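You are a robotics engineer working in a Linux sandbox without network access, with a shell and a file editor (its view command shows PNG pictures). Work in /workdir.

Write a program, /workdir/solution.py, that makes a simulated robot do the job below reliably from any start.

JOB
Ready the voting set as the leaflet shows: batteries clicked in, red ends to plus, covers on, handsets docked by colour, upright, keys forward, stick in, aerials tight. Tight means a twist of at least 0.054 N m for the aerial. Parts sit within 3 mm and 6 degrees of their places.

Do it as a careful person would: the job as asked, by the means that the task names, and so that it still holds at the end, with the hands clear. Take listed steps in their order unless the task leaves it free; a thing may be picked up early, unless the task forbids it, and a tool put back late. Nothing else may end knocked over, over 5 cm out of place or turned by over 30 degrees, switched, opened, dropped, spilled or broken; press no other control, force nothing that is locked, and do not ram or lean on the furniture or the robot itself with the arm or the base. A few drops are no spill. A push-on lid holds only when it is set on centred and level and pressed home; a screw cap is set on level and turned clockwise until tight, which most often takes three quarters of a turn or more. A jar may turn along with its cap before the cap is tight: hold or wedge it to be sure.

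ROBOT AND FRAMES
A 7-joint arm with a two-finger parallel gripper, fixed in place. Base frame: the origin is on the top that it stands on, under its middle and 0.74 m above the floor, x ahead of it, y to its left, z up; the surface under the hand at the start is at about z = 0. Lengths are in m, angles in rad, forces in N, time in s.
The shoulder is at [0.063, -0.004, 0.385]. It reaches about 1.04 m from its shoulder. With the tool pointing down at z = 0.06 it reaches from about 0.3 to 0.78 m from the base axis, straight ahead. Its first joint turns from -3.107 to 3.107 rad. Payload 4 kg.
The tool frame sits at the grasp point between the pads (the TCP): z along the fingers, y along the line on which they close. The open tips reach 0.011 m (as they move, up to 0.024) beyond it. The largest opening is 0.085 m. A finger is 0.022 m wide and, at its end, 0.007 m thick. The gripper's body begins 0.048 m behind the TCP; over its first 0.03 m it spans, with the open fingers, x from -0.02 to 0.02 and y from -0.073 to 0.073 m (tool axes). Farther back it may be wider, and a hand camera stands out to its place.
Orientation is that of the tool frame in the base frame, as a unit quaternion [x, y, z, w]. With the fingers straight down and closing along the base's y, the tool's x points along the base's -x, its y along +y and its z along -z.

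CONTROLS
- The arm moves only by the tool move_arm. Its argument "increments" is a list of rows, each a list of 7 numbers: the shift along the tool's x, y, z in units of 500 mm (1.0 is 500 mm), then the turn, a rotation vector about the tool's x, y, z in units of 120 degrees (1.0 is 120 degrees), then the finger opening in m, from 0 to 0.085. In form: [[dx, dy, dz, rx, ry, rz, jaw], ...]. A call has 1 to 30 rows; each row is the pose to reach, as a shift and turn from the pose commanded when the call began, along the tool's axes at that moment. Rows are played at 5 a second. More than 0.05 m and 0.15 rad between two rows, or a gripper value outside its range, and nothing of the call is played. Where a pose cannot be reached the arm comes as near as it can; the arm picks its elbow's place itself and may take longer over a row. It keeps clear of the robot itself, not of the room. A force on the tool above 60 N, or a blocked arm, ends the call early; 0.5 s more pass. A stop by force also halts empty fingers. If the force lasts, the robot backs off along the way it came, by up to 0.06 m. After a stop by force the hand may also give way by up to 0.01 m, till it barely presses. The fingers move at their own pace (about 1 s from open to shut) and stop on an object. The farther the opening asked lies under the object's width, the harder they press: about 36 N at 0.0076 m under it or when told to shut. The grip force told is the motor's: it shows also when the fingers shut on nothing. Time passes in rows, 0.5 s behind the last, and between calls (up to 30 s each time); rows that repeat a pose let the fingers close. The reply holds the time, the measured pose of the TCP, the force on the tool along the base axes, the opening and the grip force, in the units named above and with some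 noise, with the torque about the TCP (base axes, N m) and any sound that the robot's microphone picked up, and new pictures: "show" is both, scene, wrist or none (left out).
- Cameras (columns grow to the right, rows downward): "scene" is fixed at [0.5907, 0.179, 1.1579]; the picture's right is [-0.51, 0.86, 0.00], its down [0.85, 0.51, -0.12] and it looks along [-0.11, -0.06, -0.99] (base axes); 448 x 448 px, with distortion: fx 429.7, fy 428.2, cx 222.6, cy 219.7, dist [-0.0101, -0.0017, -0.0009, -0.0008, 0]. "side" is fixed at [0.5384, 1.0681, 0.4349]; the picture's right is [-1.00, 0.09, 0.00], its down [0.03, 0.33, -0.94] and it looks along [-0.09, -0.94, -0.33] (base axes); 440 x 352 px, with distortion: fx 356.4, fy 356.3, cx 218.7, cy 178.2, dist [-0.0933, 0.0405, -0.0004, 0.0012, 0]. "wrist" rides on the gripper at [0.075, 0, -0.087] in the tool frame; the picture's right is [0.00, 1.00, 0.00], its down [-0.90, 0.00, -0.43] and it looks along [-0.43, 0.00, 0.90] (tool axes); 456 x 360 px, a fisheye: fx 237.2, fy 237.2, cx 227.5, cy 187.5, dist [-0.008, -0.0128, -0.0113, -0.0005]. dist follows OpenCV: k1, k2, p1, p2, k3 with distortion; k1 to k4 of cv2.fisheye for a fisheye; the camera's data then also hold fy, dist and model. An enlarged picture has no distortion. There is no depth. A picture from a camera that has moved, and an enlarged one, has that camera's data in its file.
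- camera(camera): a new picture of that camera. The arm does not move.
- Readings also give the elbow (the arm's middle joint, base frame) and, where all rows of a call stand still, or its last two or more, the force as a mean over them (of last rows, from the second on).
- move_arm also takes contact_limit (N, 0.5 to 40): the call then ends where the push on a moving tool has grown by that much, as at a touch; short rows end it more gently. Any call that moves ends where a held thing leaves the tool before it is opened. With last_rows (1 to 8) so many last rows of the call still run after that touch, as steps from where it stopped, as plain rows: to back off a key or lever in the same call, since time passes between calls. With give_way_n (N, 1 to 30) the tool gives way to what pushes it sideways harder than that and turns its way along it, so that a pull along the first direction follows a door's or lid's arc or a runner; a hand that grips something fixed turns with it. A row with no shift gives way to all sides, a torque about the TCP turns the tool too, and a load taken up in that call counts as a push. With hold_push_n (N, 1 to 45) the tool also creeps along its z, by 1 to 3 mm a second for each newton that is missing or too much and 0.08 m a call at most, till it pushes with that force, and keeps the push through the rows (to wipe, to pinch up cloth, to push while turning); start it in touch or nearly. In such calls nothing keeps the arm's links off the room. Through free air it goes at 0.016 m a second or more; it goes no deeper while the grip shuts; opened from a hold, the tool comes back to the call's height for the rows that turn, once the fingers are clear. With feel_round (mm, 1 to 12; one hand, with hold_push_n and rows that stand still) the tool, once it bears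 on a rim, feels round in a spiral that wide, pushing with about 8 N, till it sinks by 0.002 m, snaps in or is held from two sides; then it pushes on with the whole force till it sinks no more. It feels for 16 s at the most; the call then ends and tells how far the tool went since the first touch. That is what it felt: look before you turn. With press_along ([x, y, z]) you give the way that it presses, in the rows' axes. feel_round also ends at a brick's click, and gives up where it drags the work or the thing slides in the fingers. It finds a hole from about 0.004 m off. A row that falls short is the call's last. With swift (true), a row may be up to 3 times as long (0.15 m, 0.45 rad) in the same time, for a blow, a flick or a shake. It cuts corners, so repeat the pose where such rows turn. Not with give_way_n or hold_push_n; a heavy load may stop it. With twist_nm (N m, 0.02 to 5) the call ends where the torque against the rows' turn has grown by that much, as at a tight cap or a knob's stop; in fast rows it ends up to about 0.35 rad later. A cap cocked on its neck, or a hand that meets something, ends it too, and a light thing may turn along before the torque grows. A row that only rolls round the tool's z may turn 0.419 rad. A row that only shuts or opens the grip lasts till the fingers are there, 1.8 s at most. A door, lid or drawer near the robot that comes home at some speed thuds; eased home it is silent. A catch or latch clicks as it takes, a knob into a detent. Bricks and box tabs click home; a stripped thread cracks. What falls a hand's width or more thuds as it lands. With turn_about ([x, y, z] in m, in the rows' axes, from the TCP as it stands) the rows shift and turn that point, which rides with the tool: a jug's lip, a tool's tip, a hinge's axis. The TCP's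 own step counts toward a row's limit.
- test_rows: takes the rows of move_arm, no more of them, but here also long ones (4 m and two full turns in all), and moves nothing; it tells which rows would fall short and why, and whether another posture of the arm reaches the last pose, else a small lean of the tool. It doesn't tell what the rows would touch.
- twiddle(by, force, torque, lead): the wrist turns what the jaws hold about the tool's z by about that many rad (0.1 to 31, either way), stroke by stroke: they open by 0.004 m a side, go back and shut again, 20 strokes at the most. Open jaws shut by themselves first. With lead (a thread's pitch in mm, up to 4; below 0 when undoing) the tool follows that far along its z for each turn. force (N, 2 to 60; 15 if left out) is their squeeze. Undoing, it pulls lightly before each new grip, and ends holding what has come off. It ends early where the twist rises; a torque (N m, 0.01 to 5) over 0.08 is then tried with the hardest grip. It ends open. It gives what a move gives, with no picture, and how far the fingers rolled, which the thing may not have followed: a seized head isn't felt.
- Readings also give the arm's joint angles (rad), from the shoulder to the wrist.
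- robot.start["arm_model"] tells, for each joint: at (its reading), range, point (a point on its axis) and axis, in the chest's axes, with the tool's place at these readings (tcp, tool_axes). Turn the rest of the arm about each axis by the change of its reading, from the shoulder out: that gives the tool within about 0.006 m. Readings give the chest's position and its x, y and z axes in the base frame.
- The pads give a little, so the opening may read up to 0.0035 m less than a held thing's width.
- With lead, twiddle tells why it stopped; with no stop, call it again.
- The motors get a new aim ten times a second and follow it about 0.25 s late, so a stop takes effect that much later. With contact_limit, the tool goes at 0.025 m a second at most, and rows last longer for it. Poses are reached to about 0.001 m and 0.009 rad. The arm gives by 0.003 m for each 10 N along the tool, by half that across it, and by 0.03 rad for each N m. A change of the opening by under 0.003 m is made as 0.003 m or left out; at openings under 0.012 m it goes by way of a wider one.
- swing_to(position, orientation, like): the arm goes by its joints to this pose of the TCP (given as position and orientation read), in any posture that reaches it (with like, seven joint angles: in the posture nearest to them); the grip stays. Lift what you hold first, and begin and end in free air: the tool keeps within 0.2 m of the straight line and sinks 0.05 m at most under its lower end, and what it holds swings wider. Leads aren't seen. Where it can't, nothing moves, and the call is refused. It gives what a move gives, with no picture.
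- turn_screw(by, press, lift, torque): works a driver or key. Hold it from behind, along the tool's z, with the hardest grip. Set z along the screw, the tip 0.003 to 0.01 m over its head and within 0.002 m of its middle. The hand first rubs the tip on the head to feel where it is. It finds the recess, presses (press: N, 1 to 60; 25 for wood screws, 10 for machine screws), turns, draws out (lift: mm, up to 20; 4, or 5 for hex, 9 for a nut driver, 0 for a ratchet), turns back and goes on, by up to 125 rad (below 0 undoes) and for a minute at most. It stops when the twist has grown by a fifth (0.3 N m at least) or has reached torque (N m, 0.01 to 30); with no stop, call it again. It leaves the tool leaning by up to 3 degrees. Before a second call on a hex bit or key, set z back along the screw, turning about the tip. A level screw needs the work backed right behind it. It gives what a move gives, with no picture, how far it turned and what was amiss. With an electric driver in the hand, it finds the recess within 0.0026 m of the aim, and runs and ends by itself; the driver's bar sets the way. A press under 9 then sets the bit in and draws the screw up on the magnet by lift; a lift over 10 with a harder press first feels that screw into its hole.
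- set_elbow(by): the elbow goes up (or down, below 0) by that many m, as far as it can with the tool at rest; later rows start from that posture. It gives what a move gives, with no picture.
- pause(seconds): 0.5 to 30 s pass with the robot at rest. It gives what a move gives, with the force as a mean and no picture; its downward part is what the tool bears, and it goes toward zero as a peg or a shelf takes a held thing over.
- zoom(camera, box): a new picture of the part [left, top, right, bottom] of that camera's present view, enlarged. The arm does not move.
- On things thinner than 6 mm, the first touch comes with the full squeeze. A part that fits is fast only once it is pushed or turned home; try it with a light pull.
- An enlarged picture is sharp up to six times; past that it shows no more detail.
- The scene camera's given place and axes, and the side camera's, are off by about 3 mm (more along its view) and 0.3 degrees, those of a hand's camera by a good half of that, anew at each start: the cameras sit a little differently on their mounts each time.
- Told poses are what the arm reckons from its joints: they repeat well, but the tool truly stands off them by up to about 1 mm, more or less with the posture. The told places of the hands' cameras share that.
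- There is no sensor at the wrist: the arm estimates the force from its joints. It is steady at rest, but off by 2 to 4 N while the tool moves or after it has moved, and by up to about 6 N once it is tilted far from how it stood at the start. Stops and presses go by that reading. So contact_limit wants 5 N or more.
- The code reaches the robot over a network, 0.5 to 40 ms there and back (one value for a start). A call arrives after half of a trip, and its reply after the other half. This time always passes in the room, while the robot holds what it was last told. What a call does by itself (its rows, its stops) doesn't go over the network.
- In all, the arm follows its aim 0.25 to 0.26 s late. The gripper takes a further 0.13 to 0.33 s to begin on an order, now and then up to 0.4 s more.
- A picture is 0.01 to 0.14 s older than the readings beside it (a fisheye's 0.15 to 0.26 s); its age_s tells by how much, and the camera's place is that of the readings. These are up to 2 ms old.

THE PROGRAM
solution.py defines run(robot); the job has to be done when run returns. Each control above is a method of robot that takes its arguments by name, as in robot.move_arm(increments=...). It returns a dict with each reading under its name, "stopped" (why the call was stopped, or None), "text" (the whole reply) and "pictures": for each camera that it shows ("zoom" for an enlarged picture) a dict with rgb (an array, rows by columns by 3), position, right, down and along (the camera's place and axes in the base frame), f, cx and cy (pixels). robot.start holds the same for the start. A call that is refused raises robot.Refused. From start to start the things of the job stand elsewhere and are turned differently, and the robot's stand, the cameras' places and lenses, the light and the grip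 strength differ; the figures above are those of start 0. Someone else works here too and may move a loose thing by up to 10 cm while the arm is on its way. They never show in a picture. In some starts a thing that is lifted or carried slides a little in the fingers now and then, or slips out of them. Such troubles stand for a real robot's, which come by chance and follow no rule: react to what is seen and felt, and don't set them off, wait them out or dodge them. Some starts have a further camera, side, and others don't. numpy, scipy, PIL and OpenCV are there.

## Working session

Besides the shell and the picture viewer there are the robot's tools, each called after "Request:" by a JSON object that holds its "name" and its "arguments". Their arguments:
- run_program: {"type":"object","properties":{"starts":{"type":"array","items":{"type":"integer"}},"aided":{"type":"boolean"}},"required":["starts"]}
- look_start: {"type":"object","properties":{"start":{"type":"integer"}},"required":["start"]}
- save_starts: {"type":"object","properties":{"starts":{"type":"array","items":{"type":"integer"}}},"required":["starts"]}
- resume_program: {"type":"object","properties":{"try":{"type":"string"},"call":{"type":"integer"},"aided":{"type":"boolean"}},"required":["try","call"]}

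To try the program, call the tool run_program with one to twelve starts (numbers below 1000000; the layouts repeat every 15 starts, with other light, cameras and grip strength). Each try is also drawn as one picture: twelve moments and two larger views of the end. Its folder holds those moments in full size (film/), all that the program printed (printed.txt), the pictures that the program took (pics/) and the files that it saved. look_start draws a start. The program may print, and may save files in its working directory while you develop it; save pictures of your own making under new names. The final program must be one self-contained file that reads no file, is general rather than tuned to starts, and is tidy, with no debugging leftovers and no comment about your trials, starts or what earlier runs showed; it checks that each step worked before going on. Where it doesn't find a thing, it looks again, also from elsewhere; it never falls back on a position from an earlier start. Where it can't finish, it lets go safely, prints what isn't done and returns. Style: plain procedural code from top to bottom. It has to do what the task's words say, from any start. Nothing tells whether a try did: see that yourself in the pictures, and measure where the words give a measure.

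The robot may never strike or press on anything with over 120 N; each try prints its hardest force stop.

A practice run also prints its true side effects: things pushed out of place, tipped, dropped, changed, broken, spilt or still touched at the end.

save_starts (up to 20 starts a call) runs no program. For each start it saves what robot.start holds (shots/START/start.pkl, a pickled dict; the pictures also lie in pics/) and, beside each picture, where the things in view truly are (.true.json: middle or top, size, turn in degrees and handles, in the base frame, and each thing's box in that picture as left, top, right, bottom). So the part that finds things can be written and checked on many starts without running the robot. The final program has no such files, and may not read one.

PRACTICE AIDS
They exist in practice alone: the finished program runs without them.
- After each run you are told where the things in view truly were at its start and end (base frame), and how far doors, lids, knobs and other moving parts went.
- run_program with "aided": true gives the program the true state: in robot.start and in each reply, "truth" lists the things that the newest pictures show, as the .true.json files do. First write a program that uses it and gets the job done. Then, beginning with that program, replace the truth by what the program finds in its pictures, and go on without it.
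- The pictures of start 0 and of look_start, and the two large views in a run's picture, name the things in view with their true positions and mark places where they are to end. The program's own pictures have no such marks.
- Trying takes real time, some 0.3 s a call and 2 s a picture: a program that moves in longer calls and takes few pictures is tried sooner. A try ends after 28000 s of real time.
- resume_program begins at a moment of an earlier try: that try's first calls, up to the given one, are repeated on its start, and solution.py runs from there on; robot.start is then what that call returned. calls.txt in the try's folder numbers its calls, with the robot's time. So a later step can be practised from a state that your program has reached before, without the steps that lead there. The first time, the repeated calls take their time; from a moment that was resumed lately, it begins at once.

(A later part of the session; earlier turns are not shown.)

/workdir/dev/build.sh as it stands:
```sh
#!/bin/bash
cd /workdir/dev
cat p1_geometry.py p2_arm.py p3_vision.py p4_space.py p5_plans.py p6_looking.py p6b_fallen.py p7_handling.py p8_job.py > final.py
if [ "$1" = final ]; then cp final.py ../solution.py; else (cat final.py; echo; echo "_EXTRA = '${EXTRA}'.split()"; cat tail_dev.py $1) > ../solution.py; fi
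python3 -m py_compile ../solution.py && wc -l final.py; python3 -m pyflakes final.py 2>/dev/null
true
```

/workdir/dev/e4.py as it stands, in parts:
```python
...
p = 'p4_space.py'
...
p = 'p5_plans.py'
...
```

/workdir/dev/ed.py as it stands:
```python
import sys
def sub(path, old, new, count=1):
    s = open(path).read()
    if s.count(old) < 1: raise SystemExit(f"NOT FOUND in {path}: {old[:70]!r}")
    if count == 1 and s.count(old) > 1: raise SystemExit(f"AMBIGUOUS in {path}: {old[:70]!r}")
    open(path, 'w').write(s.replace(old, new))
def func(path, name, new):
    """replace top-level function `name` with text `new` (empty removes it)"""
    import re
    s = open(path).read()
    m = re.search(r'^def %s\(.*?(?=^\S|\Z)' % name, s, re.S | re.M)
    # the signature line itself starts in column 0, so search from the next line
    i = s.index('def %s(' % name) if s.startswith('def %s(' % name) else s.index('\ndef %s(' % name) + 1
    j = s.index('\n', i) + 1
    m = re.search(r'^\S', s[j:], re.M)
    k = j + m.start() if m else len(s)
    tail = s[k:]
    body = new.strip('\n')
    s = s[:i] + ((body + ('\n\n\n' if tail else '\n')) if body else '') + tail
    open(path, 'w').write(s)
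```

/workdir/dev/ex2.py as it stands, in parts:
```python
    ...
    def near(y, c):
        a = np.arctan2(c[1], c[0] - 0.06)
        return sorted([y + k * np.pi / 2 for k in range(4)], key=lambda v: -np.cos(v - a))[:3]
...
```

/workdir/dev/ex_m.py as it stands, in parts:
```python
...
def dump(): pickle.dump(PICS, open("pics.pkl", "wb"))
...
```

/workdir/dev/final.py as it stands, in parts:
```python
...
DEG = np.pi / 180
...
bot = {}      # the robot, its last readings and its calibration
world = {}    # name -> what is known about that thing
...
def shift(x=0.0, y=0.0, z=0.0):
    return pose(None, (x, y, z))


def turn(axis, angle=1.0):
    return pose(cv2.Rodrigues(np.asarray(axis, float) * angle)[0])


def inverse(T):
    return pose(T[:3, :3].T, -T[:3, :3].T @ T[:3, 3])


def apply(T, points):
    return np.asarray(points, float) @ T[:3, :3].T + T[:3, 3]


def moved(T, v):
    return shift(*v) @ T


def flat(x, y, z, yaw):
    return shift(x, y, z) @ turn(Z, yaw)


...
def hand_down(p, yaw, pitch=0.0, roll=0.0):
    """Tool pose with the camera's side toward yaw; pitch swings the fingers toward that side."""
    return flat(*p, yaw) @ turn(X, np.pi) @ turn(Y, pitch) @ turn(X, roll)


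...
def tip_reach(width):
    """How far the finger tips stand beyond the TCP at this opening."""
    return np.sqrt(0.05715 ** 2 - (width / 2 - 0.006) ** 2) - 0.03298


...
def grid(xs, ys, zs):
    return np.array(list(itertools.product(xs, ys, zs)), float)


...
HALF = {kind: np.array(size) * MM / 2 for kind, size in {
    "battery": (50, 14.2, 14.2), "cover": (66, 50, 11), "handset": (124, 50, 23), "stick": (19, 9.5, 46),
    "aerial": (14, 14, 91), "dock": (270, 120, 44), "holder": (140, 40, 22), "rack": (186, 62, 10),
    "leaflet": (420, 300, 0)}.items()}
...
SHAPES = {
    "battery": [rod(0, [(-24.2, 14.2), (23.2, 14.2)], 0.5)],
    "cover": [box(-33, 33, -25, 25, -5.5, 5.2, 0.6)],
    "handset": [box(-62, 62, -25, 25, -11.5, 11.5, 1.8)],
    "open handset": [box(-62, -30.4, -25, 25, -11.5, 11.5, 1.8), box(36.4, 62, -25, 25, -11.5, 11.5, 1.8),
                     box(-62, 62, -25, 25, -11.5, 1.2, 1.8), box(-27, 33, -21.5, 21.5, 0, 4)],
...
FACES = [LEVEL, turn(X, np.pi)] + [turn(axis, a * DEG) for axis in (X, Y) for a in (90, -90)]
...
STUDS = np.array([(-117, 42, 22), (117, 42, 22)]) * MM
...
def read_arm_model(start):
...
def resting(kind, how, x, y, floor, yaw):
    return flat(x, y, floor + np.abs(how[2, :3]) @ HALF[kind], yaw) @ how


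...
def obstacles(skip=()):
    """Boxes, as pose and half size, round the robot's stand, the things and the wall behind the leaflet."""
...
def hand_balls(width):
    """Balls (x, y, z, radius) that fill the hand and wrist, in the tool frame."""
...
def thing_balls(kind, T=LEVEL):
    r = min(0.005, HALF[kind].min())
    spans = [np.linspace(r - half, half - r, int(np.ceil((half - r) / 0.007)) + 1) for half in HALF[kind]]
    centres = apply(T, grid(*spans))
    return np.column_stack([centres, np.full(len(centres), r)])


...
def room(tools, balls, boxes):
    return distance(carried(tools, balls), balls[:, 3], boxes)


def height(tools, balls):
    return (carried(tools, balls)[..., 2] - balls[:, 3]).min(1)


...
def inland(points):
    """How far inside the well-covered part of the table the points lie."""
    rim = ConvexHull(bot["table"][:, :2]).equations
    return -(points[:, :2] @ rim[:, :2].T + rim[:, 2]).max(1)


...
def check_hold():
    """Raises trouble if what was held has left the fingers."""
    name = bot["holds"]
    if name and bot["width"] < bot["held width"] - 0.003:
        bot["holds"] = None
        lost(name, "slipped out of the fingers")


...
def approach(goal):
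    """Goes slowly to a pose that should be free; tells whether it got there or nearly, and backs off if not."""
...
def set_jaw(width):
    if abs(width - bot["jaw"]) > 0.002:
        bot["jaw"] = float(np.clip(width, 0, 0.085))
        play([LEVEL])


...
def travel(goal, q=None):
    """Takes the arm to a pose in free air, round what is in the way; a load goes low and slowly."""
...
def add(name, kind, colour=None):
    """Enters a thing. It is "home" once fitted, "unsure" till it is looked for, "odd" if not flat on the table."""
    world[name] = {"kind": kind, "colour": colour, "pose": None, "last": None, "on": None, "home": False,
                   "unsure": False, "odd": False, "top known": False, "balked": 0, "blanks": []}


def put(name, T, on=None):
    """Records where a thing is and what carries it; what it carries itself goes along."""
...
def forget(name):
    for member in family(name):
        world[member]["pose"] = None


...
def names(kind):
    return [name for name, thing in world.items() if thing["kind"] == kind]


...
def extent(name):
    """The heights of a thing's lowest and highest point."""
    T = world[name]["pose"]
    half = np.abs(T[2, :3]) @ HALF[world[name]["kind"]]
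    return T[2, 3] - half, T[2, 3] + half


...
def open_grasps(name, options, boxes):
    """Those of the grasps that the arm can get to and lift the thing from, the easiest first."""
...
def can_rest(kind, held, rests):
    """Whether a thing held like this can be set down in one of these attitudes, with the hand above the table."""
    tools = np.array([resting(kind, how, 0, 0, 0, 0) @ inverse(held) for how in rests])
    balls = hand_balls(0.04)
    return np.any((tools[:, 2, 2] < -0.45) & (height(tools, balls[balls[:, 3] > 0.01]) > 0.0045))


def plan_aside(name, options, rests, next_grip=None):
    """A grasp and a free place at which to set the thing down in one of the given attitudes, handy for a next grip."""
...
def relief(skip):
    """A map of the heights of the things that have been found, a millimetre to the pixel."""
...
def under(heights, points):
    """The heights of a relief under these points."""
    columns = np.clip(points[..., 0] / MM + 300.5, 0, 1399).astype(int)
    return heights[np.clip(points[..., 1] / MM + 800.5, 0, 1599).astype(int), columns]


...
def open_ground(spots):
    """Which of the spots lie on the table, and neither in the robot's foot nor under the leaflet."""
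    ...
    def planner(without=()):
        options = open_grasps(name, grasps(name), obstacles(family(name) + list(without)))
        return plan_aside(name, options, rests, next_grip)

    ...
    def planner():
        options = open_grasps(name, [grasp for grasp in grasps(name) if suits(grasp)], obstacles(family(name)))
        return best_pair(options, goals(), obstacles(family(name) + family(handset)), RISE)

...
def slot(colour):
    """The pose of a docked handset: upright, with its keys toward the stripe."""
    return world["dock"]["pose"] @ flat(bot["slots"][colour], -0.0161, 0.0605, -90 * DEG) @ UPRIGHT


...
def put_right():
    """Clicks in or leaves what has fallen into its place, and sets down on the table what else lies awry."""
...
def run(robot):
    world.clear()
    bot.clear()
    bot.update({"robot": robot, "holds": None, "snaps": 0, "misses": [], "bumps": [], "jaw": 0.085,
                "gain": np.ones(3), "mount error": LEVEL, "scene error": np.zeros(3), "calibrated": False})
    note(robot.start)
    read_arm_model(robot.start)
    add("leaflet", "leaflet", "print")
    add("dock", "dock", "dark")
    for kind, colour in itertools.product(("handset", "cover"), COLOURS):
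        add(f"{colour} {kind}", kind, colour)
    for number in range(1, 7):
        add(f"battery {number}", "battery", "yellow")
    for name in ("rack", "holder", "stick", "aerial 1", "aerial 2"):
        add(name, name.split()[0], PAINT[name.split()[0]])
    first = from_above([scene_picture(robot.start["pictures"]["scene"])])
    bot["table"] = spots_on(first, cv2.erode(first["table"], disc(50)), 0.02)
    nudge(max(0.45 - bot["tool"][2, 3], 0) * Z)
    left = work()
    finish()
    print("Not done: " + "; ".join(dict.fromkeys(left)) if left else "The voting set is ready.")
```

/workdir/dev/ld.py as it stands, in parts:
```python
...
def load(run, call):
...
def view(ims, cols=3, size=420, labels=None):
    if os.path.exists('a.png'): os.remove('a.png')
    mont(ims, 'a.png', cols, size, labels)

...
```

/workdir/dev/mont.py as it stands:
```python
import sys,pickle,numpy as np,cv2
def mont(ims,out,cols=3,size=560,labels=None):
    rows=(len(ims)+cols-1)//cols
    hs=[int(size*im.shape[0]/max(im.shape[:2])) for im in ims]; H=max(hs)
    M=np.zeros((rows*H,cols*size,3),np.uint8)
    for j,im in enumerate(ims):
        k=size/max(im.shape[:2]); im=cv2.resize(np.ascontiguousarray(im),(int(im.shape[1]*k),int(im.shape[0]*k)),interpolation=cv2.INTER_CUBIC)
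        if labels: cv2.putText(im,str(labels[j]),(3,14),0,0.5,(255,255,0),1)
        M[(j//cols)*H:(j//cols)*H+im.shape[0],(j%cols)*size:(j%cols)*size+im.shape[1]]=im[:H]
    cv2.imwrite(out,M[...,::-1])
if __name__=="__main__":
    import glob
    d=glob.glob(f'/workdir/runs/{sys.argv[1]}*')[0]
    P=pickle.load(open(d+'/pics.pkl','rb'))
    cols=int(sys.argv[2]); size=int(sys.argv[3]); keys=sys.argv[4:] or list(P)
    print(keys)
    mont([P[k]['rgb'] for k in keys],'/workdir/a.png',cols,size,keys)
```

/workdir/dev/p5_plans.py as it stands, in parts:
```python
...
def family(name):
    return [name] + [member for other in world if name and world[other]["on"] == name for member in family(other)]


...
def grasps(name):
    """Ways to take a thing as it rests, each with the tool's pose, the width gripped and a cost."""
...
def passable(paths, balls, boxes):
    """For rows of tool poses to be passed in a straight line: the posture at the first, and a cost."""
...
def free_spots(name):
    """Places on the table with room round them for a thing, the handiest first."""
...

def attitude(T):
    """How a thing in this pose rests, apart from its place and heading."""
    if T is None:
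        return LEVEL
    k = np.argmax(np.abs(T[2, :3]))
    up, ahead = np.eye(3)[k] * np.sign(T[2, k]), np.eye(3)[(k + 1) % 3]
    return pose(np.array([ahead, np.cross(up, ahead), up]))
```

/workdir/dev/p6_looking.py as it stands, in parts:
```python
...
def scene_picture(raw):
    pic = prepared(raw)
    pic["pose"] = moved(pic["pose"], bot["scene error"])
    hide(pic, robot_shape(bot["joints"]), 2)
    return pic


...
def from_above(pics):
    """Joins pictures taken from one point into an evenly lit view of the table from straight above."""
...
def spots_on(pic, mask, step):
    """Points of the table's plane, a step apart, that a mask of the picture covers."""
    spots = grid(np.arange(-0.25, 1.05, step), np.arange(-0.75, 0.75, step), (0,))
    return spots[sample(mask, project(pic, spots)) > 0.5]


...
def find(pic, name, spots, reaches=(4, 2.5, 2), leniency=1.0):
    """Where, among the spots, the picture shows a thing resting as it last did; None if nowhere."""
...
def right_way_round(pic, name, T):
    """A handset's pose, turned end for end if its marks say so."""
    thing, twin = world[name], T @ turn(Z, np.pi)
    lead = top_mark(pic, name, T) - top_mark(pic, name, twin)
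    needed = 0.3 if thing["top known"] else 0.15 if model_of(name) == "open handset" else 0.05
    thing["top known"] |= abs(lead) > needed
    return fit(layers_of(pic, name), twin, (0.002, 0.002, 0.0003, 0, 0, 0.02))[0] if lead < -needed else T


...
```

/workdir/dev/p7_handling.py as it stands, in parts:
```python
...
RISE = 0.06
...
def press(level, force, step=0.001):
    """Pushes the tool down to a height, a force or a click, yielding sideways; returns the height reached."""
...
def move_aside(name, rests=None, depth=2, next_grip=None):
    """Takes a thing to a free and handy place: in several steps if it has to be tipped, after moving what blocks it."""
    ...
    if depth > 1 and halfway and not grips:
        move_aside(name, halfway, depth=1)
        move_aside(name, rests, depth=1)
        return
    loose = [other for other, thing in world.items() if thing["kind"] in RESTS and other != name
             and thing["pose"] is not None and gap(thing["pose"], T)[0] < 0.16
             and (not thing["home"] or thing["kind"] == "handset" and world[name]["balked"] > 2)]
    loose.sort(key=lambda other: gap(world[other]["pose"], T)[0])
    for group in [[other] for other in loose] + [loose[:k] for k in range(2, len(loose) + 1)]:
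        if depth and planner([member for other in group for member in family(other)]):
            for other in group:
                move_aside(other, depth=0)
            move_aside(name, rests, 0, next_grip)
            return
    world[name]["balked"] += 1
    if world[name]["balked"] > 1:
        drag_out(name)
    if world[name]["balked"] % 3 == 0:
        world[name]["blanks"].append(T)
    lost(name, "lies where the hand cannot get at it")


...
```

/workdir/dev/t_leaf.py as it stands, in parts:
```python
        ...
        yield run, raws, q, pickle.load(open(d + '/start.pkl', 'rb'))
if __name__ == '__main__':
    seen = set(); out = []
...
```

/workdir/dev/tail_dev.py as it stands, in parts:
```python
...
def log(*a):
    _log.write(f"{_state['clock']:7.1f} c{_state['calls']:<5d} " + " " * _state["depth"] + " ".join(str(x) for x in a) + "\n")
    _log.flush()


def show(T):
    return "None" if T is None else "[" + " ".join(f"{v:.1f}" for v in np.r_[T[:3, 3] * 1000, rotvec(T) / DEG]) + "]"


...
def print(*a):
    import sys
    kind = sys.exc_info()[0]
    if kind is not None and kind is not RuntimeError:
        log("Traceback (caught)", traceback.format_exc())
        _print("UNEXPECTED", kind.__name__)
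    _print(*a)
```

```bash
cd /workdir/dev; cat > mk_states.py <<'E'
from ld import *
import re
ov = {o[0]: o for o in pickle.load(open('ov.pkl', 'rb'))}
leaf = {}
for run, raws, q, st in ov.values():
    F.bot.clear(); F.world.clear(); F.read_arm_model(st); F.bot.update({'joints': np.array(q), 'width': 0.085, 'scene error': np.zeros(3)})
    pic = F.from_above([F.scene_picture(r) for r in raws]); F.add('leaflet', 'leaflet', 'print')
    leaf[run] = F.find(pic, 'leaflet', F.spots_on(pic, pic['table'], 0.015))
out = {}
for run in ov:
    lines = open(f'/workdir/runs/{run}/log.txt').read().split('\n')
    for stage, pat in (('stick', 'take stick'), ('aerial', 'take aerial'), ('battery', 'take battery'), ('cover', ' cover fn')):
        c = next((int(l.split()[1][1:]) for l in lines if pat in l), None)
        if c is None: continue
        load(run, c + 1)
        if 'dock' not in F.world or 'scene error' not in F.bot: continue
        for t in F.world.values():
            for k, v in dict(trusted=t['last'], odd=False, unsure=False, balked=0, blanks=[]).items(): t.setdefault(k, v)
            t.setdefault('top known', True)
        F.bot.setdefault('bumps', []); F.bot.setdefault('misses', [])
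        F.put('leaflet', F.moved(leaf[run], F.bot['scene error']))
        out[stage, int(run.split('start')[1]) % 15] = pickle.dumps((dict(F.bot), dict(F.world)))
pickle.dump(out, open('stages.pkl', 'wb')); pickle.dump(leaf, open('leaf.pkl', 'wb'))
for s in ('battery', 'cover', 'stick', 'aerial'): print(s, sorted(k[1] for k in out if k[0] == s))
E
python3 mk_states.py
cat > mc.py <<'E'
from ld import *
import time, collections
S = pickle.load(open('stages.pkl', 'rb'))
class Done(Exception): pass
acts = []
def take(name, planner):
    plan = planner()
    if plan is None: return None
    F.bot.update({'holds': name, 'held': plan['held'], 'held width': plan['width'], 'joints': plan['q']})
    F.world[name].update(odd=False, home=False)
    return plan
def set_down(goal):
    name, F.bot['holds'] = F.bot['holds'], None
    acts.append(name.split()[-1][:4] if name.split()[0] in F.COLOURS else name[:4]); F.put(name, goal)
cur = {}
def nudge(v, **k):
    if abs(v[2]) < 1e-6:
        F.put(cur['name'], F.moved(F.world[cur['name']]['pose'], v)); acts.append('drag%.0f' % (np.linalg.norm(v) * 1000))
        if F.extent(cur['name'])[0] > 0.01 and F.under(F.relief([cur['name']]), F.world[cur['name']]['pose'][:3, 3]) < 0.005:
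            T = F.world[cur['name']]['pose']; F.put(cur['name'], F.moved(T, -F.extent(cur['name'])[0] * F.Z)); F.world[cur['name']]['odd'] = False
_drag = F.drag_out
def drag_out(name):
    cur['name'] = name; n = len(acts); _drag(name)
    if len(acts) == n: acts.append('nodrag')
F.take, F.set_down, F.nudge, F.drag_out = take, set_down, nudge, drag_out
F.travel = lambda *a: None; F.approach = lambda g: True; F.press = lambda *a: 0; F.set_jaw = lambda w: None; F.glide = lambda *a, **k: False
def done(*a, **k): raise Done
F.enter = done; F.line_up = done; F.regard = lambda: True; F.look_into = lambda h: F.world[h].update({'top known': True})
def sample(stage, lay, seed):
    b, w = pickle.loads(S[stage, lay]); F.bot.clear(); F.bot.update(b); F.world.clear(); F.world.update(w)
    F.bot['holds'] = None; F.bot['misses'] = []
    d = np.random.default_rng(seed * 100 + lay); dock = F.world['dock']['pose']
    if stage == 'stick': name, b = 'stick', F.apply(dock, (0.04, 0.04, 0))
    else: name = ['aerial 1', 'aerial 2'][d.integers(2)]; b = F.apply(dock, F.STUDS[0])
    if stage == 'aerial' and d.random() < 0.5:
        other = [n for n in F.names('aerial') if n != name][0]
        F.put(other, dock @ F.flat(*F.STUDS[0] + 0.047 * F.Z, 0), 'dock'); F.world[other]['home'] = True; b = F.apply(dock, F.STUDS[1])
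    a = F.world[name]['pose'][:3, 3]; kind = F.world[name]['kind']
    F.forget(name); H = F.relief([name])
    for _ in range(1000):
        t = d.random(); p = (1 - t) * a + t * b + d.normal(0, 0.04, 3)
        how = F.FACES[2] if kind == 'stick' else F.FACES[4]
        T = F.resting(kind, how, p[0], p[1], 0, d.uniform(0, 2 * np.pi))
        balls = F.thing_balls(kind, T); z = F.under(H, balls[:, :3])
        if np.ptp(z) > 0.002 or z[0] > 0.05 or not F.open_ground(balls[:, :3]).all(): continue
        T[2, 3] += z[0]
        if F.room(T, F.thing_balls(kind), F.obstacles([name]))[0] < -0.001: continue
        F.put(name, T); F.world[name]['odd'] = z[0] > 0.005
        return name
def solve(stage, name):
    acts.clear()
    steps = [(F.dock_handset, c) for c in F.COLOURS] + [(F.plug_stick,)] + [(F.screw_aerial, s) for s in F.STUDS]
    for k in range(12):
        try:
            F.put_right()
            for step, *a in steps:
                try: step(*a)
                except Done:
                    held, F.bot['holds'] = F.bot['holds'], None
                    if held == name: return True
                    dock = F.world['dock']['pose']; kind = F.world[held]['kind']; acts.append('redo')
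                    F.put(held, F.slot(a[0]) if kind == 'handset' else dock @ F.flat(*a[0] + 0.047 * F.Z, 0) if kind == 'aerial' else dock @ F.shift(0.04, 0.04, 0.036), 'dock')
                    F.world[held]['home'] = True
        except RuntimeError as e:
            for t in F.world.values(): t['unsure'] = False
            acts.append('!')
    return False
if __name__ == '__main__':
    stage = sys.argv[1]; res = []
    cases = [tuple(map(int, a.split(':'))) for a in sys.argv[2:]] if ':' in sys.argv[2] else [(lay, seed) for seed in range(int(sys.argv[2]), int(sys.argv[3])) for lay in range(15)]
    for lay, seed in cases:
        if (stage, lay) not in S: continue
        name = sample(stage, lay, seed); T = F.world[name]['pose']; t0 = time.time()
        rel = np.round(F.apply(F.inverse(F.world['dock']['pose']), T[:3, 3]) * 1000); ly = F.apply(F.inverse(F.world['leaflet']['pose']), T[:3, 3])[1] * 1000
        ok = solve(stage, name); res.append(ok)
        if not ok or '!' in acts or ':' in sys.argv[2]: print(f'{lay}:{seed}', 'OK' if ok else 'FAIL', rel, 'ly %.0f' % ly, ' '.join(acts)[:110], '%.0fs' % (time.time() - t0), flush=True)
    print(stage, sum(res), 'of', len(res))
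E
(OMP_NUM_THREADS=1 timeout 560 python3 mc.py stick 0 4 > o1.txt 2>&1 &  OMP_NUM_THREADS=1 timeout 560 python3 mc.py aerial 0 4 > o2.txt 2>&1; wait); cat o1.txt o2.txt
```

```text
Traceback (most recent call last):
  File "/workdir/dev/mc.py", line 3, in <module>
    S = pickle.load(open('stages.pkl', 'rb'))
                    ~~~~^^^^^^^^^^^^^^^^^^^^
FileNotFoundError: [Errno 2] No such file or directory: 'stages.pkl'
Traceback (most recent call last):
  File "/workdir/dev/mc.py", line 3, in <module>
    S = pickle.load(open('stages.pkl', 'rb'))
                    ~~~~^^^^^^^^^^^^^^^^^^^^
FileNotFoundError: [Errno 2] No such file or directory: 'stages.pkl'Traceback (most recent call last):
  File "/workdir/dev/mk_states.py", line 13, in <module>
    c = next((int(l.split()[1][1:]) for l in lines if pat in l), None)
  File "/workdir/dev/mk_states.py", line 13, in <genexpr>
    c = next((int(l.split()[1][1:]) for l in lines if pat in l), None)
              ~~~^^^^^^^^^^^^^^^^^^
ValueError: invalid literal for int() with base 10: '1077take'
```

```bash
cd /workdir/dev; sed -i "s/int(l.split()\[1\]\[1:\]) for l in lines if pat in l/int(re.search(r' c(\\\\d+)', l)[1]) for l in lines if pat in l/" mk_states.py; python3 mk_states.py && (OMP_NUM_THREADS=1 timeout 400 python3 mc.py stick 0 4 > o1.txt 2>&1 &  OMP_NUM_THREADS=1 timeout 400 python3 mc.py aerial 0 4 > o2.txt 2>&1; wait); cat o1.txt o2.txt
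```

```text
battery [0, 1, 2, 3, 4, 5, 6, 7, 8, 9, 10, 11, 12, 13, 14]
cover [0, 1, 2, 3, 5, 6, 7, 8, 9, 10, 11, 12, 13, 14]
stick [0, 1, 2, 3, 5, 6, 7, 8, 9, 10, 11, 12, 13, 14]
aerial [0, 1, 2, 3, 5, 6, 7, 8, 9, 10, 11, 12, 13, 14]
5:0 OK [112.   7.  27.] ly -161 ! drag45 ! drag45 ! hand stic redo stic 4s
7:0 OK [192.  68. -19.] ly -125 ! drag45 ! drag45 ! drag45 ! stic 15s
13:0 FAIL [154. -52. -18.] ly -241 ! nodrag ! nodrag ! nodrag ! nodrag ! nodrag ! nodrag ! nodrag ! nodrag ! nodrag ! nodrag ! nodrag ! 12s
14:0 FAIL [145.  53. -17.] ly -104 ! nodrag ! nodrag ! nodrag ! nodrag ! nodrag ! nodrag ! nodrag ! nodrag ! nodrag ! nodrag ! nodrag ! 16s
0:1 OK [42. 16. 27.] ly -156 ! drag45 ! stic 1s
3:1 FAIL [-233.   50.  -18.] ly -244 ! drag45 ! drag45 ! drag45 ! drag45 ! drag45 ! drag45 ! drag45 ! drag45 ! drag45 ! drag45 ! drag45 ! 45s
5:1 FAIL [ 75. 107. -17.] ly -62 ! drag45 ! drag45 ! drag45 ! drag45 ! drag45 ! drag45 ! drag45 ! drag45 ! drag45 ! drag45 ! drag45 ! 28s
13:1 OK [29.  6. 27.] ly -143 ! drag45 ! stic stic 2s
2:2 OK [-56. -39.  27.] ly -159 ! drag45 ! aeri stic stic 3s
11:2 OK [172.  76. -18.] ly -109 ! drag45 ! stic 9s
2:3 OK [-124.  -89.  -18.] ly -146 ! drag45 ! stic stic 3s
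6:3 OK [154. -14. -18.] ly -158 ! drag45 ! stic 3s
7:3 OK [188.  52. -19.] ly -140 ! drag45 ! 8s
9:3 OK [155.  16. -18.] ly -133 ! drag45 ! drag45 ! drag45 ! drag45 ! drag45 ! stic 18s
stick 52 of 56
5:0 FAIL [244.  72. -15.] ly -90 aeri redo ! drag45 ! drag45 ! drag45 ! drag45 ! drag45 ! drag45 ! drag45 ! drag45 ! drag45 ! drag45 ! drag45 ! 6s
6:0 OK [150.  52. -15.] ly -93 ! drag45 ! aeri 1s
11:0 OK [218.  75. -15.] ly -123 ! drag45 ! aeri 1s
13:0 OK [-8. 14. 29.] ly -122 ! drag45 ! aeri aeri redo aeri 2s
1:1 OK [247.  49. -15.] ly -164 ! drag45 ! aeri 1s
5:1 OK [10. 13. 29.] ly -158 ! drag45 ! drag45 ! hand aeri redo aeri 2s
9:1 OK [-16. -50.  29.] ly -228 ! drag45 ! aeri aeri 1s
12:1 FAIL [168.  -3. -15.] ly -170 ! nodrag ! nodrag ! nodrag ! nodrag ! nodrag ! nodrag ! nodrag ! nodrag ! nodrag ! nodrag ! nodrag ! 12s
14:1 OK [241.  58. -14.] ly -119 ! drag45 ! aeri 1s
0:2 OK [62.  4. 29.] ly -172 ! nodrag ! nodrag ! hand aeri redo aeri redo aeri 3s
1:2 OK [ 24. -47.  29.] ly -220 ! drag45 ! drag45 ! aeri 1s
6:2 OK [159.   3. -15.] ly -143 ! drag45 ! aeri aeri 2s
12:2 OK [170.   4. -15.] ly -163 ! drag45 ! aeri 1s
14:2 FAIL [126.  71. -14.] ly -84 ! nodrag ! nodrag ! nodrag ! nodrag ! nodrag ! nodrag ! nodrag ! nodrag ! nodrag ! nodrag ! nodrag ! 3s
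2:3 OK [-150.   45.  -15.] ly -278 ! drag45 ! aeri 1s
7:3 OK [ 33.  76. -16.] ly -71 aeri redo ! drag45 ! aeri 2s
11:3 OK [-19.   7.  29.] ly -126 ! nodrag ! nodrag ! hand aeri redo redo aeri 2s
aerial 53 of 56
```

```bash
cd /workdir/dev; cat > e.py <<'E'
from ed import *
sub('p5_plans.py', '''def attitude(T):''', '''def plan_drag(name, boxes):
    """A way to draw a thing to where it can be gripped, or toward a free place: the tool's poses and first posture."""
    T, kind = world[name]["pose"], world[name]["kind"]
    balls, axis = thing_balls(kind), T[:3, np.argmax(HALF[kind])]
    ways = np.array([length * turn(Z, np.arctan2(axis[1], axis[0]) + a * DEG)[:3, 0]
                     for a in range(0, 360, 30) for length in (0.025, 0.05, 0.09)])
    free = room([[moved(T, v * k) for k in (0, 0.25, 0.5, 0.75, 1)] for v in ways], balls, obstacles(family(name)))
    ways = ways[(free.reshape(-1, 5).min(1) > min(free[0], 0.002) - 0.003) & (inland(T[:3, 3] + ways) > -0.03)]
    spots, grips = np.array(free_spots(name) or [T[:3, 3]]), sorted(grasps(name), key=lambda grasp: grasp["cost"])[:12]
    rolls = kind in ("battery", "aerial")

    def cost_of(v):
        paths = [[moved(grasp["tool"], v) @ shift(z=z) for z in (-0.055, 0)] for grasp in grips]
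        gripping = passable(paths, hand_balls(grips[0]["width"] + 0.024), obstacles(family(name)))[1].min()
        left = np.linalg.norm((spots - T[:3, 3] - v)[:, :2], axis=1).min()
        return min(gripping, 4) + 10 * left + 12 * np.linalg.norm(v) * (gripping < 4) + 50 * rolls * abs(np.cross(v, axis)[2])

    top = (*T[:2, 3], extent(name)[1])
    leans = grid(range(0, 360, 30), (0, 20, -20, 40), (0, 15, -15)) * DEG
    tools = np.array([hand_down(top, *lean) @ shift(z=-tip_reach(0)) for lean in leans])
    paths = np.array([[tool @ shift(z=-RISE), moved(tool, 0.003 * Z)] for tool in tools])
    possible = passable(paths, hand_balls(0), boxes)[1] < np.inf
    for v in sorted(ways, key=cost_of) if possible.any() else ():
        whole = [[*path, moved(tool, v), moved(tool, v) @ shift(z=-RISE)] for tool, path in zip(tools[possible], paths[possible])]
        q, cost = passable(whole, hand_balls(0), boxes)
        k = np.argmin(cost + 1.5 * np.linalg.norm(leans[possible, 1:], axis=1))
        if cost[k] < np.inf:
            return whole[k], q[k], v
    return None


def attitude(T):''')
func('p7_handling.py', 'drag_out', '''def drag_out(name):
    """Draws a thing that cannot be gripped into the open, with the closed finger tips pressed on it."""
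    plan = plan_drag(name, obstacles(family(name)))
    if plan:
        (hover, near, *_), q, v = plan
        set_jaw(0)
        travel(hover, q)
        if approach(near):
            press(near[2, 3] - 0.019, 6, 0.002)
            nudge(v, stride=0.005, contact_limit=20)
            nudge(-RISE * near[:3, 2], stride=0.015)
''')
sub('p7_handling.py', '''    for group in [[other] for other in loose] + [loose[:k] for k in range(2, len(loose) + 1)]:
        if depth and planner([member for other in group for member in family(other)]):
            for other in group:
                move_aside(other, depth=0)
            move_aside(name, rests, 0, next_grip)
            return
    world[name]["balked"] += 1
    if world[name]["balked"] > 1:
        drag_out(name)
''', '''    groups = [[other] for other in loose] + [loose[:k] for k in range(2, len(loose) + 1)] if depth else []
    for group in groups:
        if planner([member for other in group for member in family(other)]):
            for other in group:
                move_aside(other, depth=0)
            move_aside(name, rests, 0, next_grip)
            return
    world[name]["balked"] += 1
    for group in [[]] + groups if world[name]["balked"] > 1 else ():
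        if plan_drag(name, obstacles([member for other in group + [name] for member in family(other)])):
            for other in group:
                move_aside(other, depth=0)
            drag_out(name)
            break
''')
E
python3 e.py; ./build.sh;  (OMP_NUM_THREADS=1 timeout 500 python3 mc.py stick 0 4 > o1.txt 2>&1 &  OMP_NUM_THREADS=1 timeout 500 python3 mc.py aerial 0 4 > o2.txt 2>&1; wait); cat o1.txt o2.txt
```

```text
2464 final.py
5:0 FAIL [112.   7.  27.] ly -161 ! drag25 ! drag90 ! ! ! ! ! ! ! ! ! ! 22s
7:0 OK [192.  68. -19.] ly -125 ! drag50 ! drag25 ! drag25 ! drag25 ! drag25 ! stic 34s
13:0 OK [154. -52. -18.] ly -241 ! drag50 ! drag50 ! stic 6s
14:0 FAIL [145.  53. -17.] ly -104 ! ! ! ! ! ! ! ! ! ! ! ! 22s
0:1 OK [42. 16. 27.] ly -156 ! drag90 ! 2s
3:1 OK [-233.   50.  -18.] ly -244 ! drag90 ! 9s
5:1 FAIL [ 75. 107. -17.] ly -62 ! drag50 ! drag50 ! drag25 ! drag25 ! drag25 ! drag25 ! drag25 ! drag25 ! drag25 ! drag25 ! drag25 ! 43s
13:1 OK [29.  6. 27.] ly -143 ! drag25 ! stic stic 2s
2:2 OK [-56. -39.  27.] ly -159 ! drag50 ! 2s
11:2 OK [172.  76. -18.] ly -109 ! drag25 ! stic 10s
2:3 OK [-124.  -89.  -18.] ly -146 ! drag90 ! stic stic 4s
6:3 OK [154. -14. -18.] ly -158 ! drag50 ! stic 3s
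7:3 OK [188.  52. -19.] ly -140 ! drag50 ! 9s
9:3 OK [155.  16. -18.] ly -133 ! drag50 ! stic 6s
stick 53 of 56
5:0 FAIL [244.  72. -15.] ly -90 aeri redo ! drag25 ! drag25 ! drag25 ! drag25 ! drag25 ! drag25 ! drag25 ! drag25 ! drag25 ! drag25 ! drag25 ! 23s
6:0 OK [150.  52. -15.] ly -93 ! drag25 ! aeri aeri 3s
11:0 OK [218.  75. -15.] ly -123 ! drag50 ! aeri 1s
13:0 OK [-8. 14. 29.] ly -122 ! drag90 ! aeri aeri redo aeri 3s
1:1 OK [247.  49. -15.] ly -164 ! drag90 ! aeri 2s
5:1 OK [10. 13. 29.] ly -158 ! drag90 ! aeri aeri 2s
9:1 OK [-16. -50.  29.] ly -228 ! drag90 ! aeri redo aeri 3s
12:1 OK [168.  -3. -15.] ly -170 ! drag50 ! aeri aeri 4s
14:1 OK [241.  58. -14.] ly -119 ! drag50 ! aeri 1s
0:2 OK [62.  4. 29.] ly -172 ! ! ! hand aeri redo aeri redo aeri 3s
1:2 OK [ 24. -47.  29.] ly -220 ! drag50 ! aeri 2s
6:2 OK [159.   3. -15.] ly -143 ! drag25 ! aeri aeri 3s
12:2 OK [170.   4. -15.] ly -163 ! drag50 ! aeri 3s
14:2 FAIL [126.  71. -14.] ly -84 ! ! ! ! ! ! ! ! ! ! ! ! 6s
2:3 OK [-150.   45.  -15.] ly -278 ! drag90 ! aeri 3s
7:3 OK [ 33.  76. -16.] ly -71 aeri redo ! drag50 ! aeri 3s
11:3 OK [-19.   7.  29.] ly -126 ! drag90 ! aeri redo aeri 2s
aerial 54 of 56
```

```bash
cd /workdir/dev; cat > mcv.py <<'E'
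from mc import *
def top(name, T0=None):
    im = np.full((900, 900, 3), 255, np.uint8)
    c = F.world[name]['pose'][:2, 3]
    px = lambda P: np.round((np.asarray(P)[..., :2] - c) * [1500, -1500] + 450).astype(np.int32)
    for p in F.bot['table']: cv2.circle(im, tuple(map(int, px(p))), 2, (200, 200, 160), -1)
    for T, half in F.obstacles([name]):
        if half[0] > 1: continue
        P = F.apply(T, F.grid((-1, 1), (-1, 1), (-1, 1)) * half); h = int(np.clip(P[:, 2].max() * 1500, 0, 255))
        cv2.polylines(im, [cv2.convexHull(px(P))], True, (h, 0, 255 - h), 2)
    for T, col in ((T0, (0, 200, 200)), (F.world[name]['pose'], (0, 160, 0))):
        if T is not None: cv2.fillConvexPoly(im, cv2.convexHull(px(F.apply(T, F.SHAPES[F.world[name]['kind']][0][0]))), col)
    for r in (0.3, 0.66, 0.72): cv2.circle(im, tuple(map(int, px((0.063, 0)))), int(r * 1500), (150, 150, 150), 1)
    for p in F.free_spots(name): cv2.circle(im, tuple(map(int, px(p))), 6, (255, 120, 0), -1)
    return im
ims = []
for a in sys.argv[1:]:
    stage, lay, seed = a.split(':'); name = sample(stage, int(lay), int(seed)); T0 = F.world[name]['pose']
    solve(stage, name); print(a, acts, show(F.world[name]['pose']))
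    ims.append(top(name, T0))
view(ims, 3, 450, sys.argv[1:])
E
python3 mcv.py stick:5:0 stick:5:1 aerial:5:0 stick:14:0 aerial:14:2 stick:7:0 | cut -c1-200
```

```text
stick:5:0 ['!', 'drag25', '!', 'drag90', '!', '!', '!', '!', '!', '!', '!', '!', '!', '!'] [697.5 -146.9 4.8 88.8 17.2 17.2]
stick:5:1 ['!', 'drag50', '!', 'drag50', '!', 'drag25', '!', 'drag25', '!', 'drag25', '!', 'drag25', '!', 'drag25', '!', 'drag25', '!', 'drag25', '!', 'drag25', '!', 'drag25', '!'] [585.3 83.9 4.8 35.
aerial:5:0 ['aeri', 'redo', '!', 'drag25', '!', 'drag25', '!', 'drag25', '!', 'drag25', '!', 'drag25', '!', 'drag25', '!', 'drag25', '!', 'drag25', '!', 'drag25', '!', 'drag25', '!', 'drag25', '!'] [8
stick:14:0 ['!', '!', '!', '!', '!', '!', '!', '!', '!', '!', '!', '!'] [320.6 -216.9 4.8 46.1 -96.9 -96.9]
aerial:14:2 ['!', '!', '!', '!', '!', '!', '!', '!', '!', '!', '!', '!'] [345.7 -215.1 7.0 -34.9 85.0 34.9]
stick:7:0 ['!', 'drag50', '!', 'drag25', '!', 'drag25', '!', 'drag25', '!', 'drag25', '!', 'stic'] [430.0 -170.0 23.0 0.0 0.0 150.0]
```

View /workdir/dev/a.png

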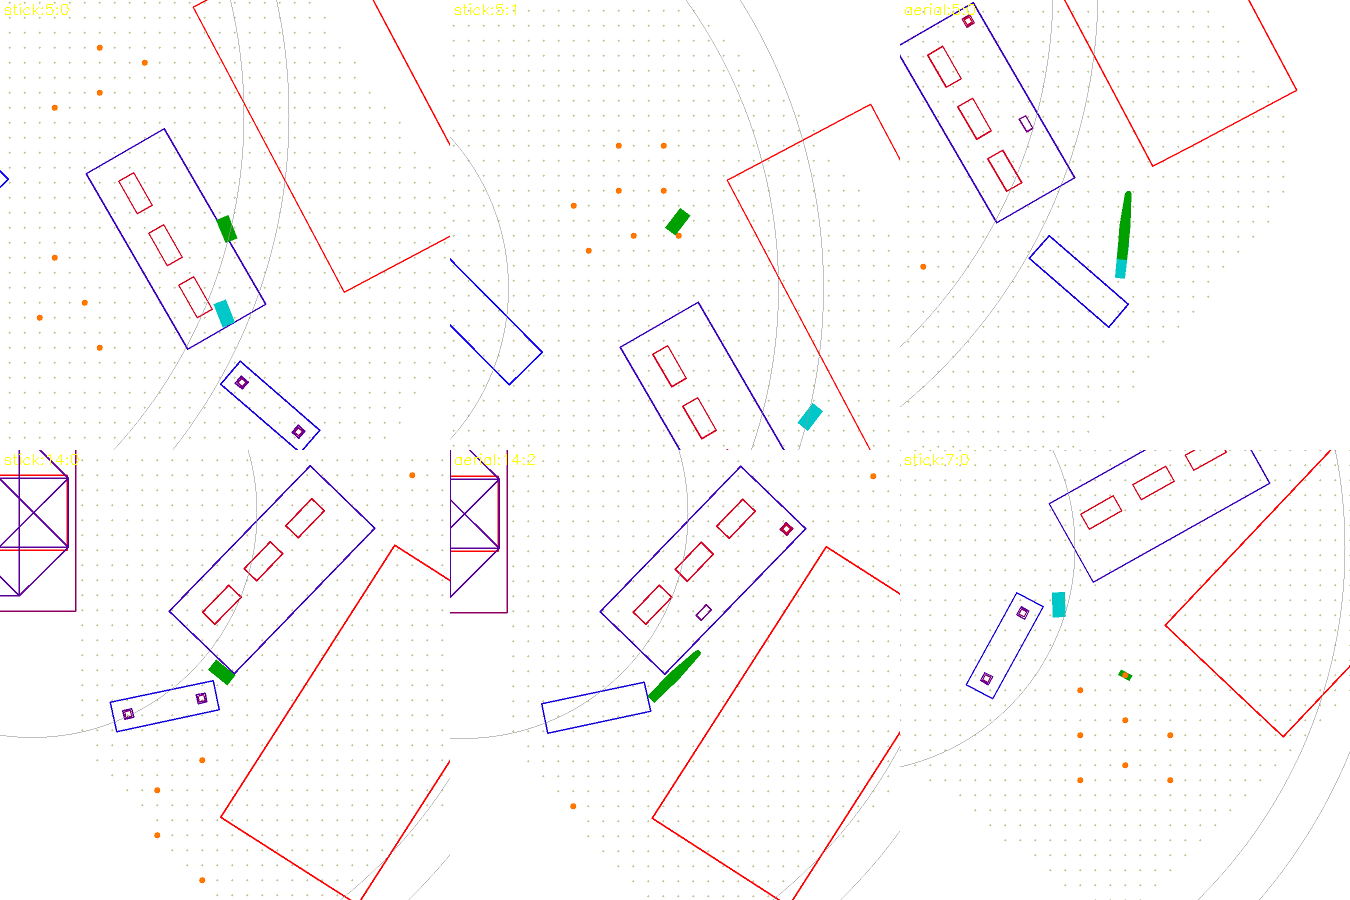

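```bash
cd /workdir/dev; cat > x.py <<'E'
from mc import *
for a in ('stick:5:1', 'aerial:5:0'):
    stage, lay, seed = a.split(':'); name = sample(stage, int(lay), int(seed))
    solve(stage, name)
    kind = F.world[name]['kind']; T = F.world[name]['pose']
    G = F.grasps(name); boxes = F.obstacles([name])
    o = F.open_grasps(name, G, boxes)
    print(a, show(T), len(G), len(o), [(round(g['pitch'] / F.DEG), round(g['width'] * 1000), round(g['cost'], 1)) for g in o[:12]])
    rests = [F.attitude(T)]
    print('can rest same', [bool(F.can_rest(kind, g['held'], rests)) for g in o[:12]], 'level', [bool(F.can_rest(kind, g['held'], [F.LEVEL])) for g in o[:12]])
    grips = [F.inverse(g['tool']) @ T for g in sorted(G, key=lambda g: g['cost'])]
    grips = [h for h in grips if F.can_rest(kind, h, [F.LEVEL])]
    print(len(grips), 'aside', F.plan_aside(name, o, rests) is not None, grips and F.plan_aside(name, o, rests, grips[0]) is not None)
E
python3 x.py
```

```text
stick:5:1 [585.3 83.9 4.8 35.7 105.8 105.8] 144 40 [(-15, 19, np.float64(2.3)), (0, 19, np.float64(2.4)), (0, 46, np.float64(2.5)), (0, 46, np.float64(2.5)), (30, 19, np.float64(2.5)), (-15, 19, np.float64(2.6)), (-15, 19, np.float64(2.6)), (15, 19, np.float64(2.6)), (0, 19, np.float64(2.7)), (15, 19, np.float64(2.7)), (0, 19, np.float64(2.7)), (0, 19, np.float64(2.7))]
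can rest same [True, True, True, True, True, True, True, True, True, True, True, True] level [False, False, False, False, False, False, False, False, False, False, False, False]
30 aside True False
aerial:5:0 [819.1 -314.8 7.0 -65.2 71.8 65.2] 54 0 []
can rest same [] level []
17 aside False False
```

```bash
cd /workdir/dev; cat > x.py <<'E'
from mc import *
for a in ('stick:5:1',):
    stage, lay, seed = a.split(':'); name = sample(stage, int(lay), int(seed))
    T = F.moved(F.world[name]['pose'], (0, 0, 0)); T[:2, 3] = 0.585, 0.084; F.put(name, T)
    kind = 'stick'
    G = F.grasps(name); boxes = F.obstacles([name])
    G = [g for g in sorted(G, key=lambda g: g['cost']) if F.can_rest(kind, F.inverse(g['tool']) @ T, [F.LEVEL])]
    print([(round(g['pitch'] / F.DEG), round(g['width'] * 1000), round(g['offset'] * 1000), float(round(g['cost'], 2))) for g in G])
    for g in G[:12]:
        grip = F.inverse(g['tool']) @ T; out = []
        for place in F.free_spots(name):
            goals = [F.resting(kind, F.attitude(T), *place, yaw * F.DEG) for yaw in range(0, 360, 30)]
            paths = [[goal @ F.inverse(grip) @ F.shift(z=z) for z in (-0.055, 0)] for goal in goals]
            out.append(float(round(F.passable(paths, F.hand_balls(0.066), boxes)[1].min(), 1)))
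        b = F.hand_balls(0.066); b2 = F.hand_balls(0.035)
        print(round(g['pitch'] / F.DEG), out, F.height(g['tool'], b[b[:, 3] > 0.01]), F.height(g['tool'], b2[b2[:, 3] > 0.01]))
E
python3 x.py
```

```text
[(-57, 19, 0, 1.86), (57, 19, 0, 1.86), (45, 19, 0, 1.96), (-45, 19, 0, 1.96), (-30, 19, 0, 2.09), (-57, 19, 7, 2.16), (-57, 19, -7, 2.16), (57, 19, 7, 2.16), (57, 19, -7, 2.16), (45, 19, 7, 2.26), (45, 19, -7, 2.26), (-45, 19, 7, 2.26), (-45, 19, -7, 2.26), (-30, 19, 7, 2.39), (-30, 19, -7, 2.39), (-57, 19, 0, 2.46), (57, 19, 0, 2.46), (45, 19, 0, 2.56), (-45, 19, 0, 2.56), (-30, 19, 0, 2.69), (-57, 19, 7, 2.76), (-57, 19, -7, 2.76), (57, 19, 7, 2.76), (57, 19, -7, 2.76), (45, 19, 7, 2.86), (45, 19, -7, 2.86), (-45, 19, 7, 2.86), (-45, 19, -7, 2.86), (-30, 19, 7, 2.99), (-30, 19, -7, 2.99)]
-57 [inf, inf, inf, inf, inf, inf, inf, inf] [-0.01557773] [-0.01557773]
57 [0.2, 0.2, 0.2, 0.2, 0.2, 0.2, 0.2, 0.2] [0.01482159] [0.01482159]
45 [0.1, 0.1, 0.1, 0.1, 0.1, 0.1, 0.1, 0.1] [0.02987549] [0.02590782]
-45 [0.1, 0.1, 0.1, 0.1, 0.1, 0.1, 0.1, 0.0] [0.01373695] [0.01373695]
-30 [0.0, 0.0, 0.0, 0.0, 0.1, 0.0, 0.0, 0.0] [0.03776755] [0.03290816]
-57 [inf, inf, inf, inf, inf, inf, inf, inf] [-0.01557773] [-0.01557773]
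-57 [inf, inf, inf, inf, inf, inf, inf, inf] [-0.01557773] [-0.01557773]
57 [0.2, 0.2, 0.2, 0.2, 0.2, 0.2, 0.2, 0.2] [0.01482159] [0.01482159]
57 [0.2, 0.2, 0.2, 0.2, 0.2, 0.2, 0.2, 0.2] [0.01482159] [0.01482159]
45 [0.1, 0.1, 0.1, 0.1, 0.1, 0.1, 0.1, 0.1] [0.02987549] [0.02590782]
45 [0.1, 0.1, 0.1, 0.1, 0.1, 0.1, 0.1, 0.1] [0.02987549] [0.02590782]
-45 [0.1, 0.1, 0.1, 0.1, 0.1, 0.1, 0.1, 0.0] [0.01373695] [0.01373695]
```

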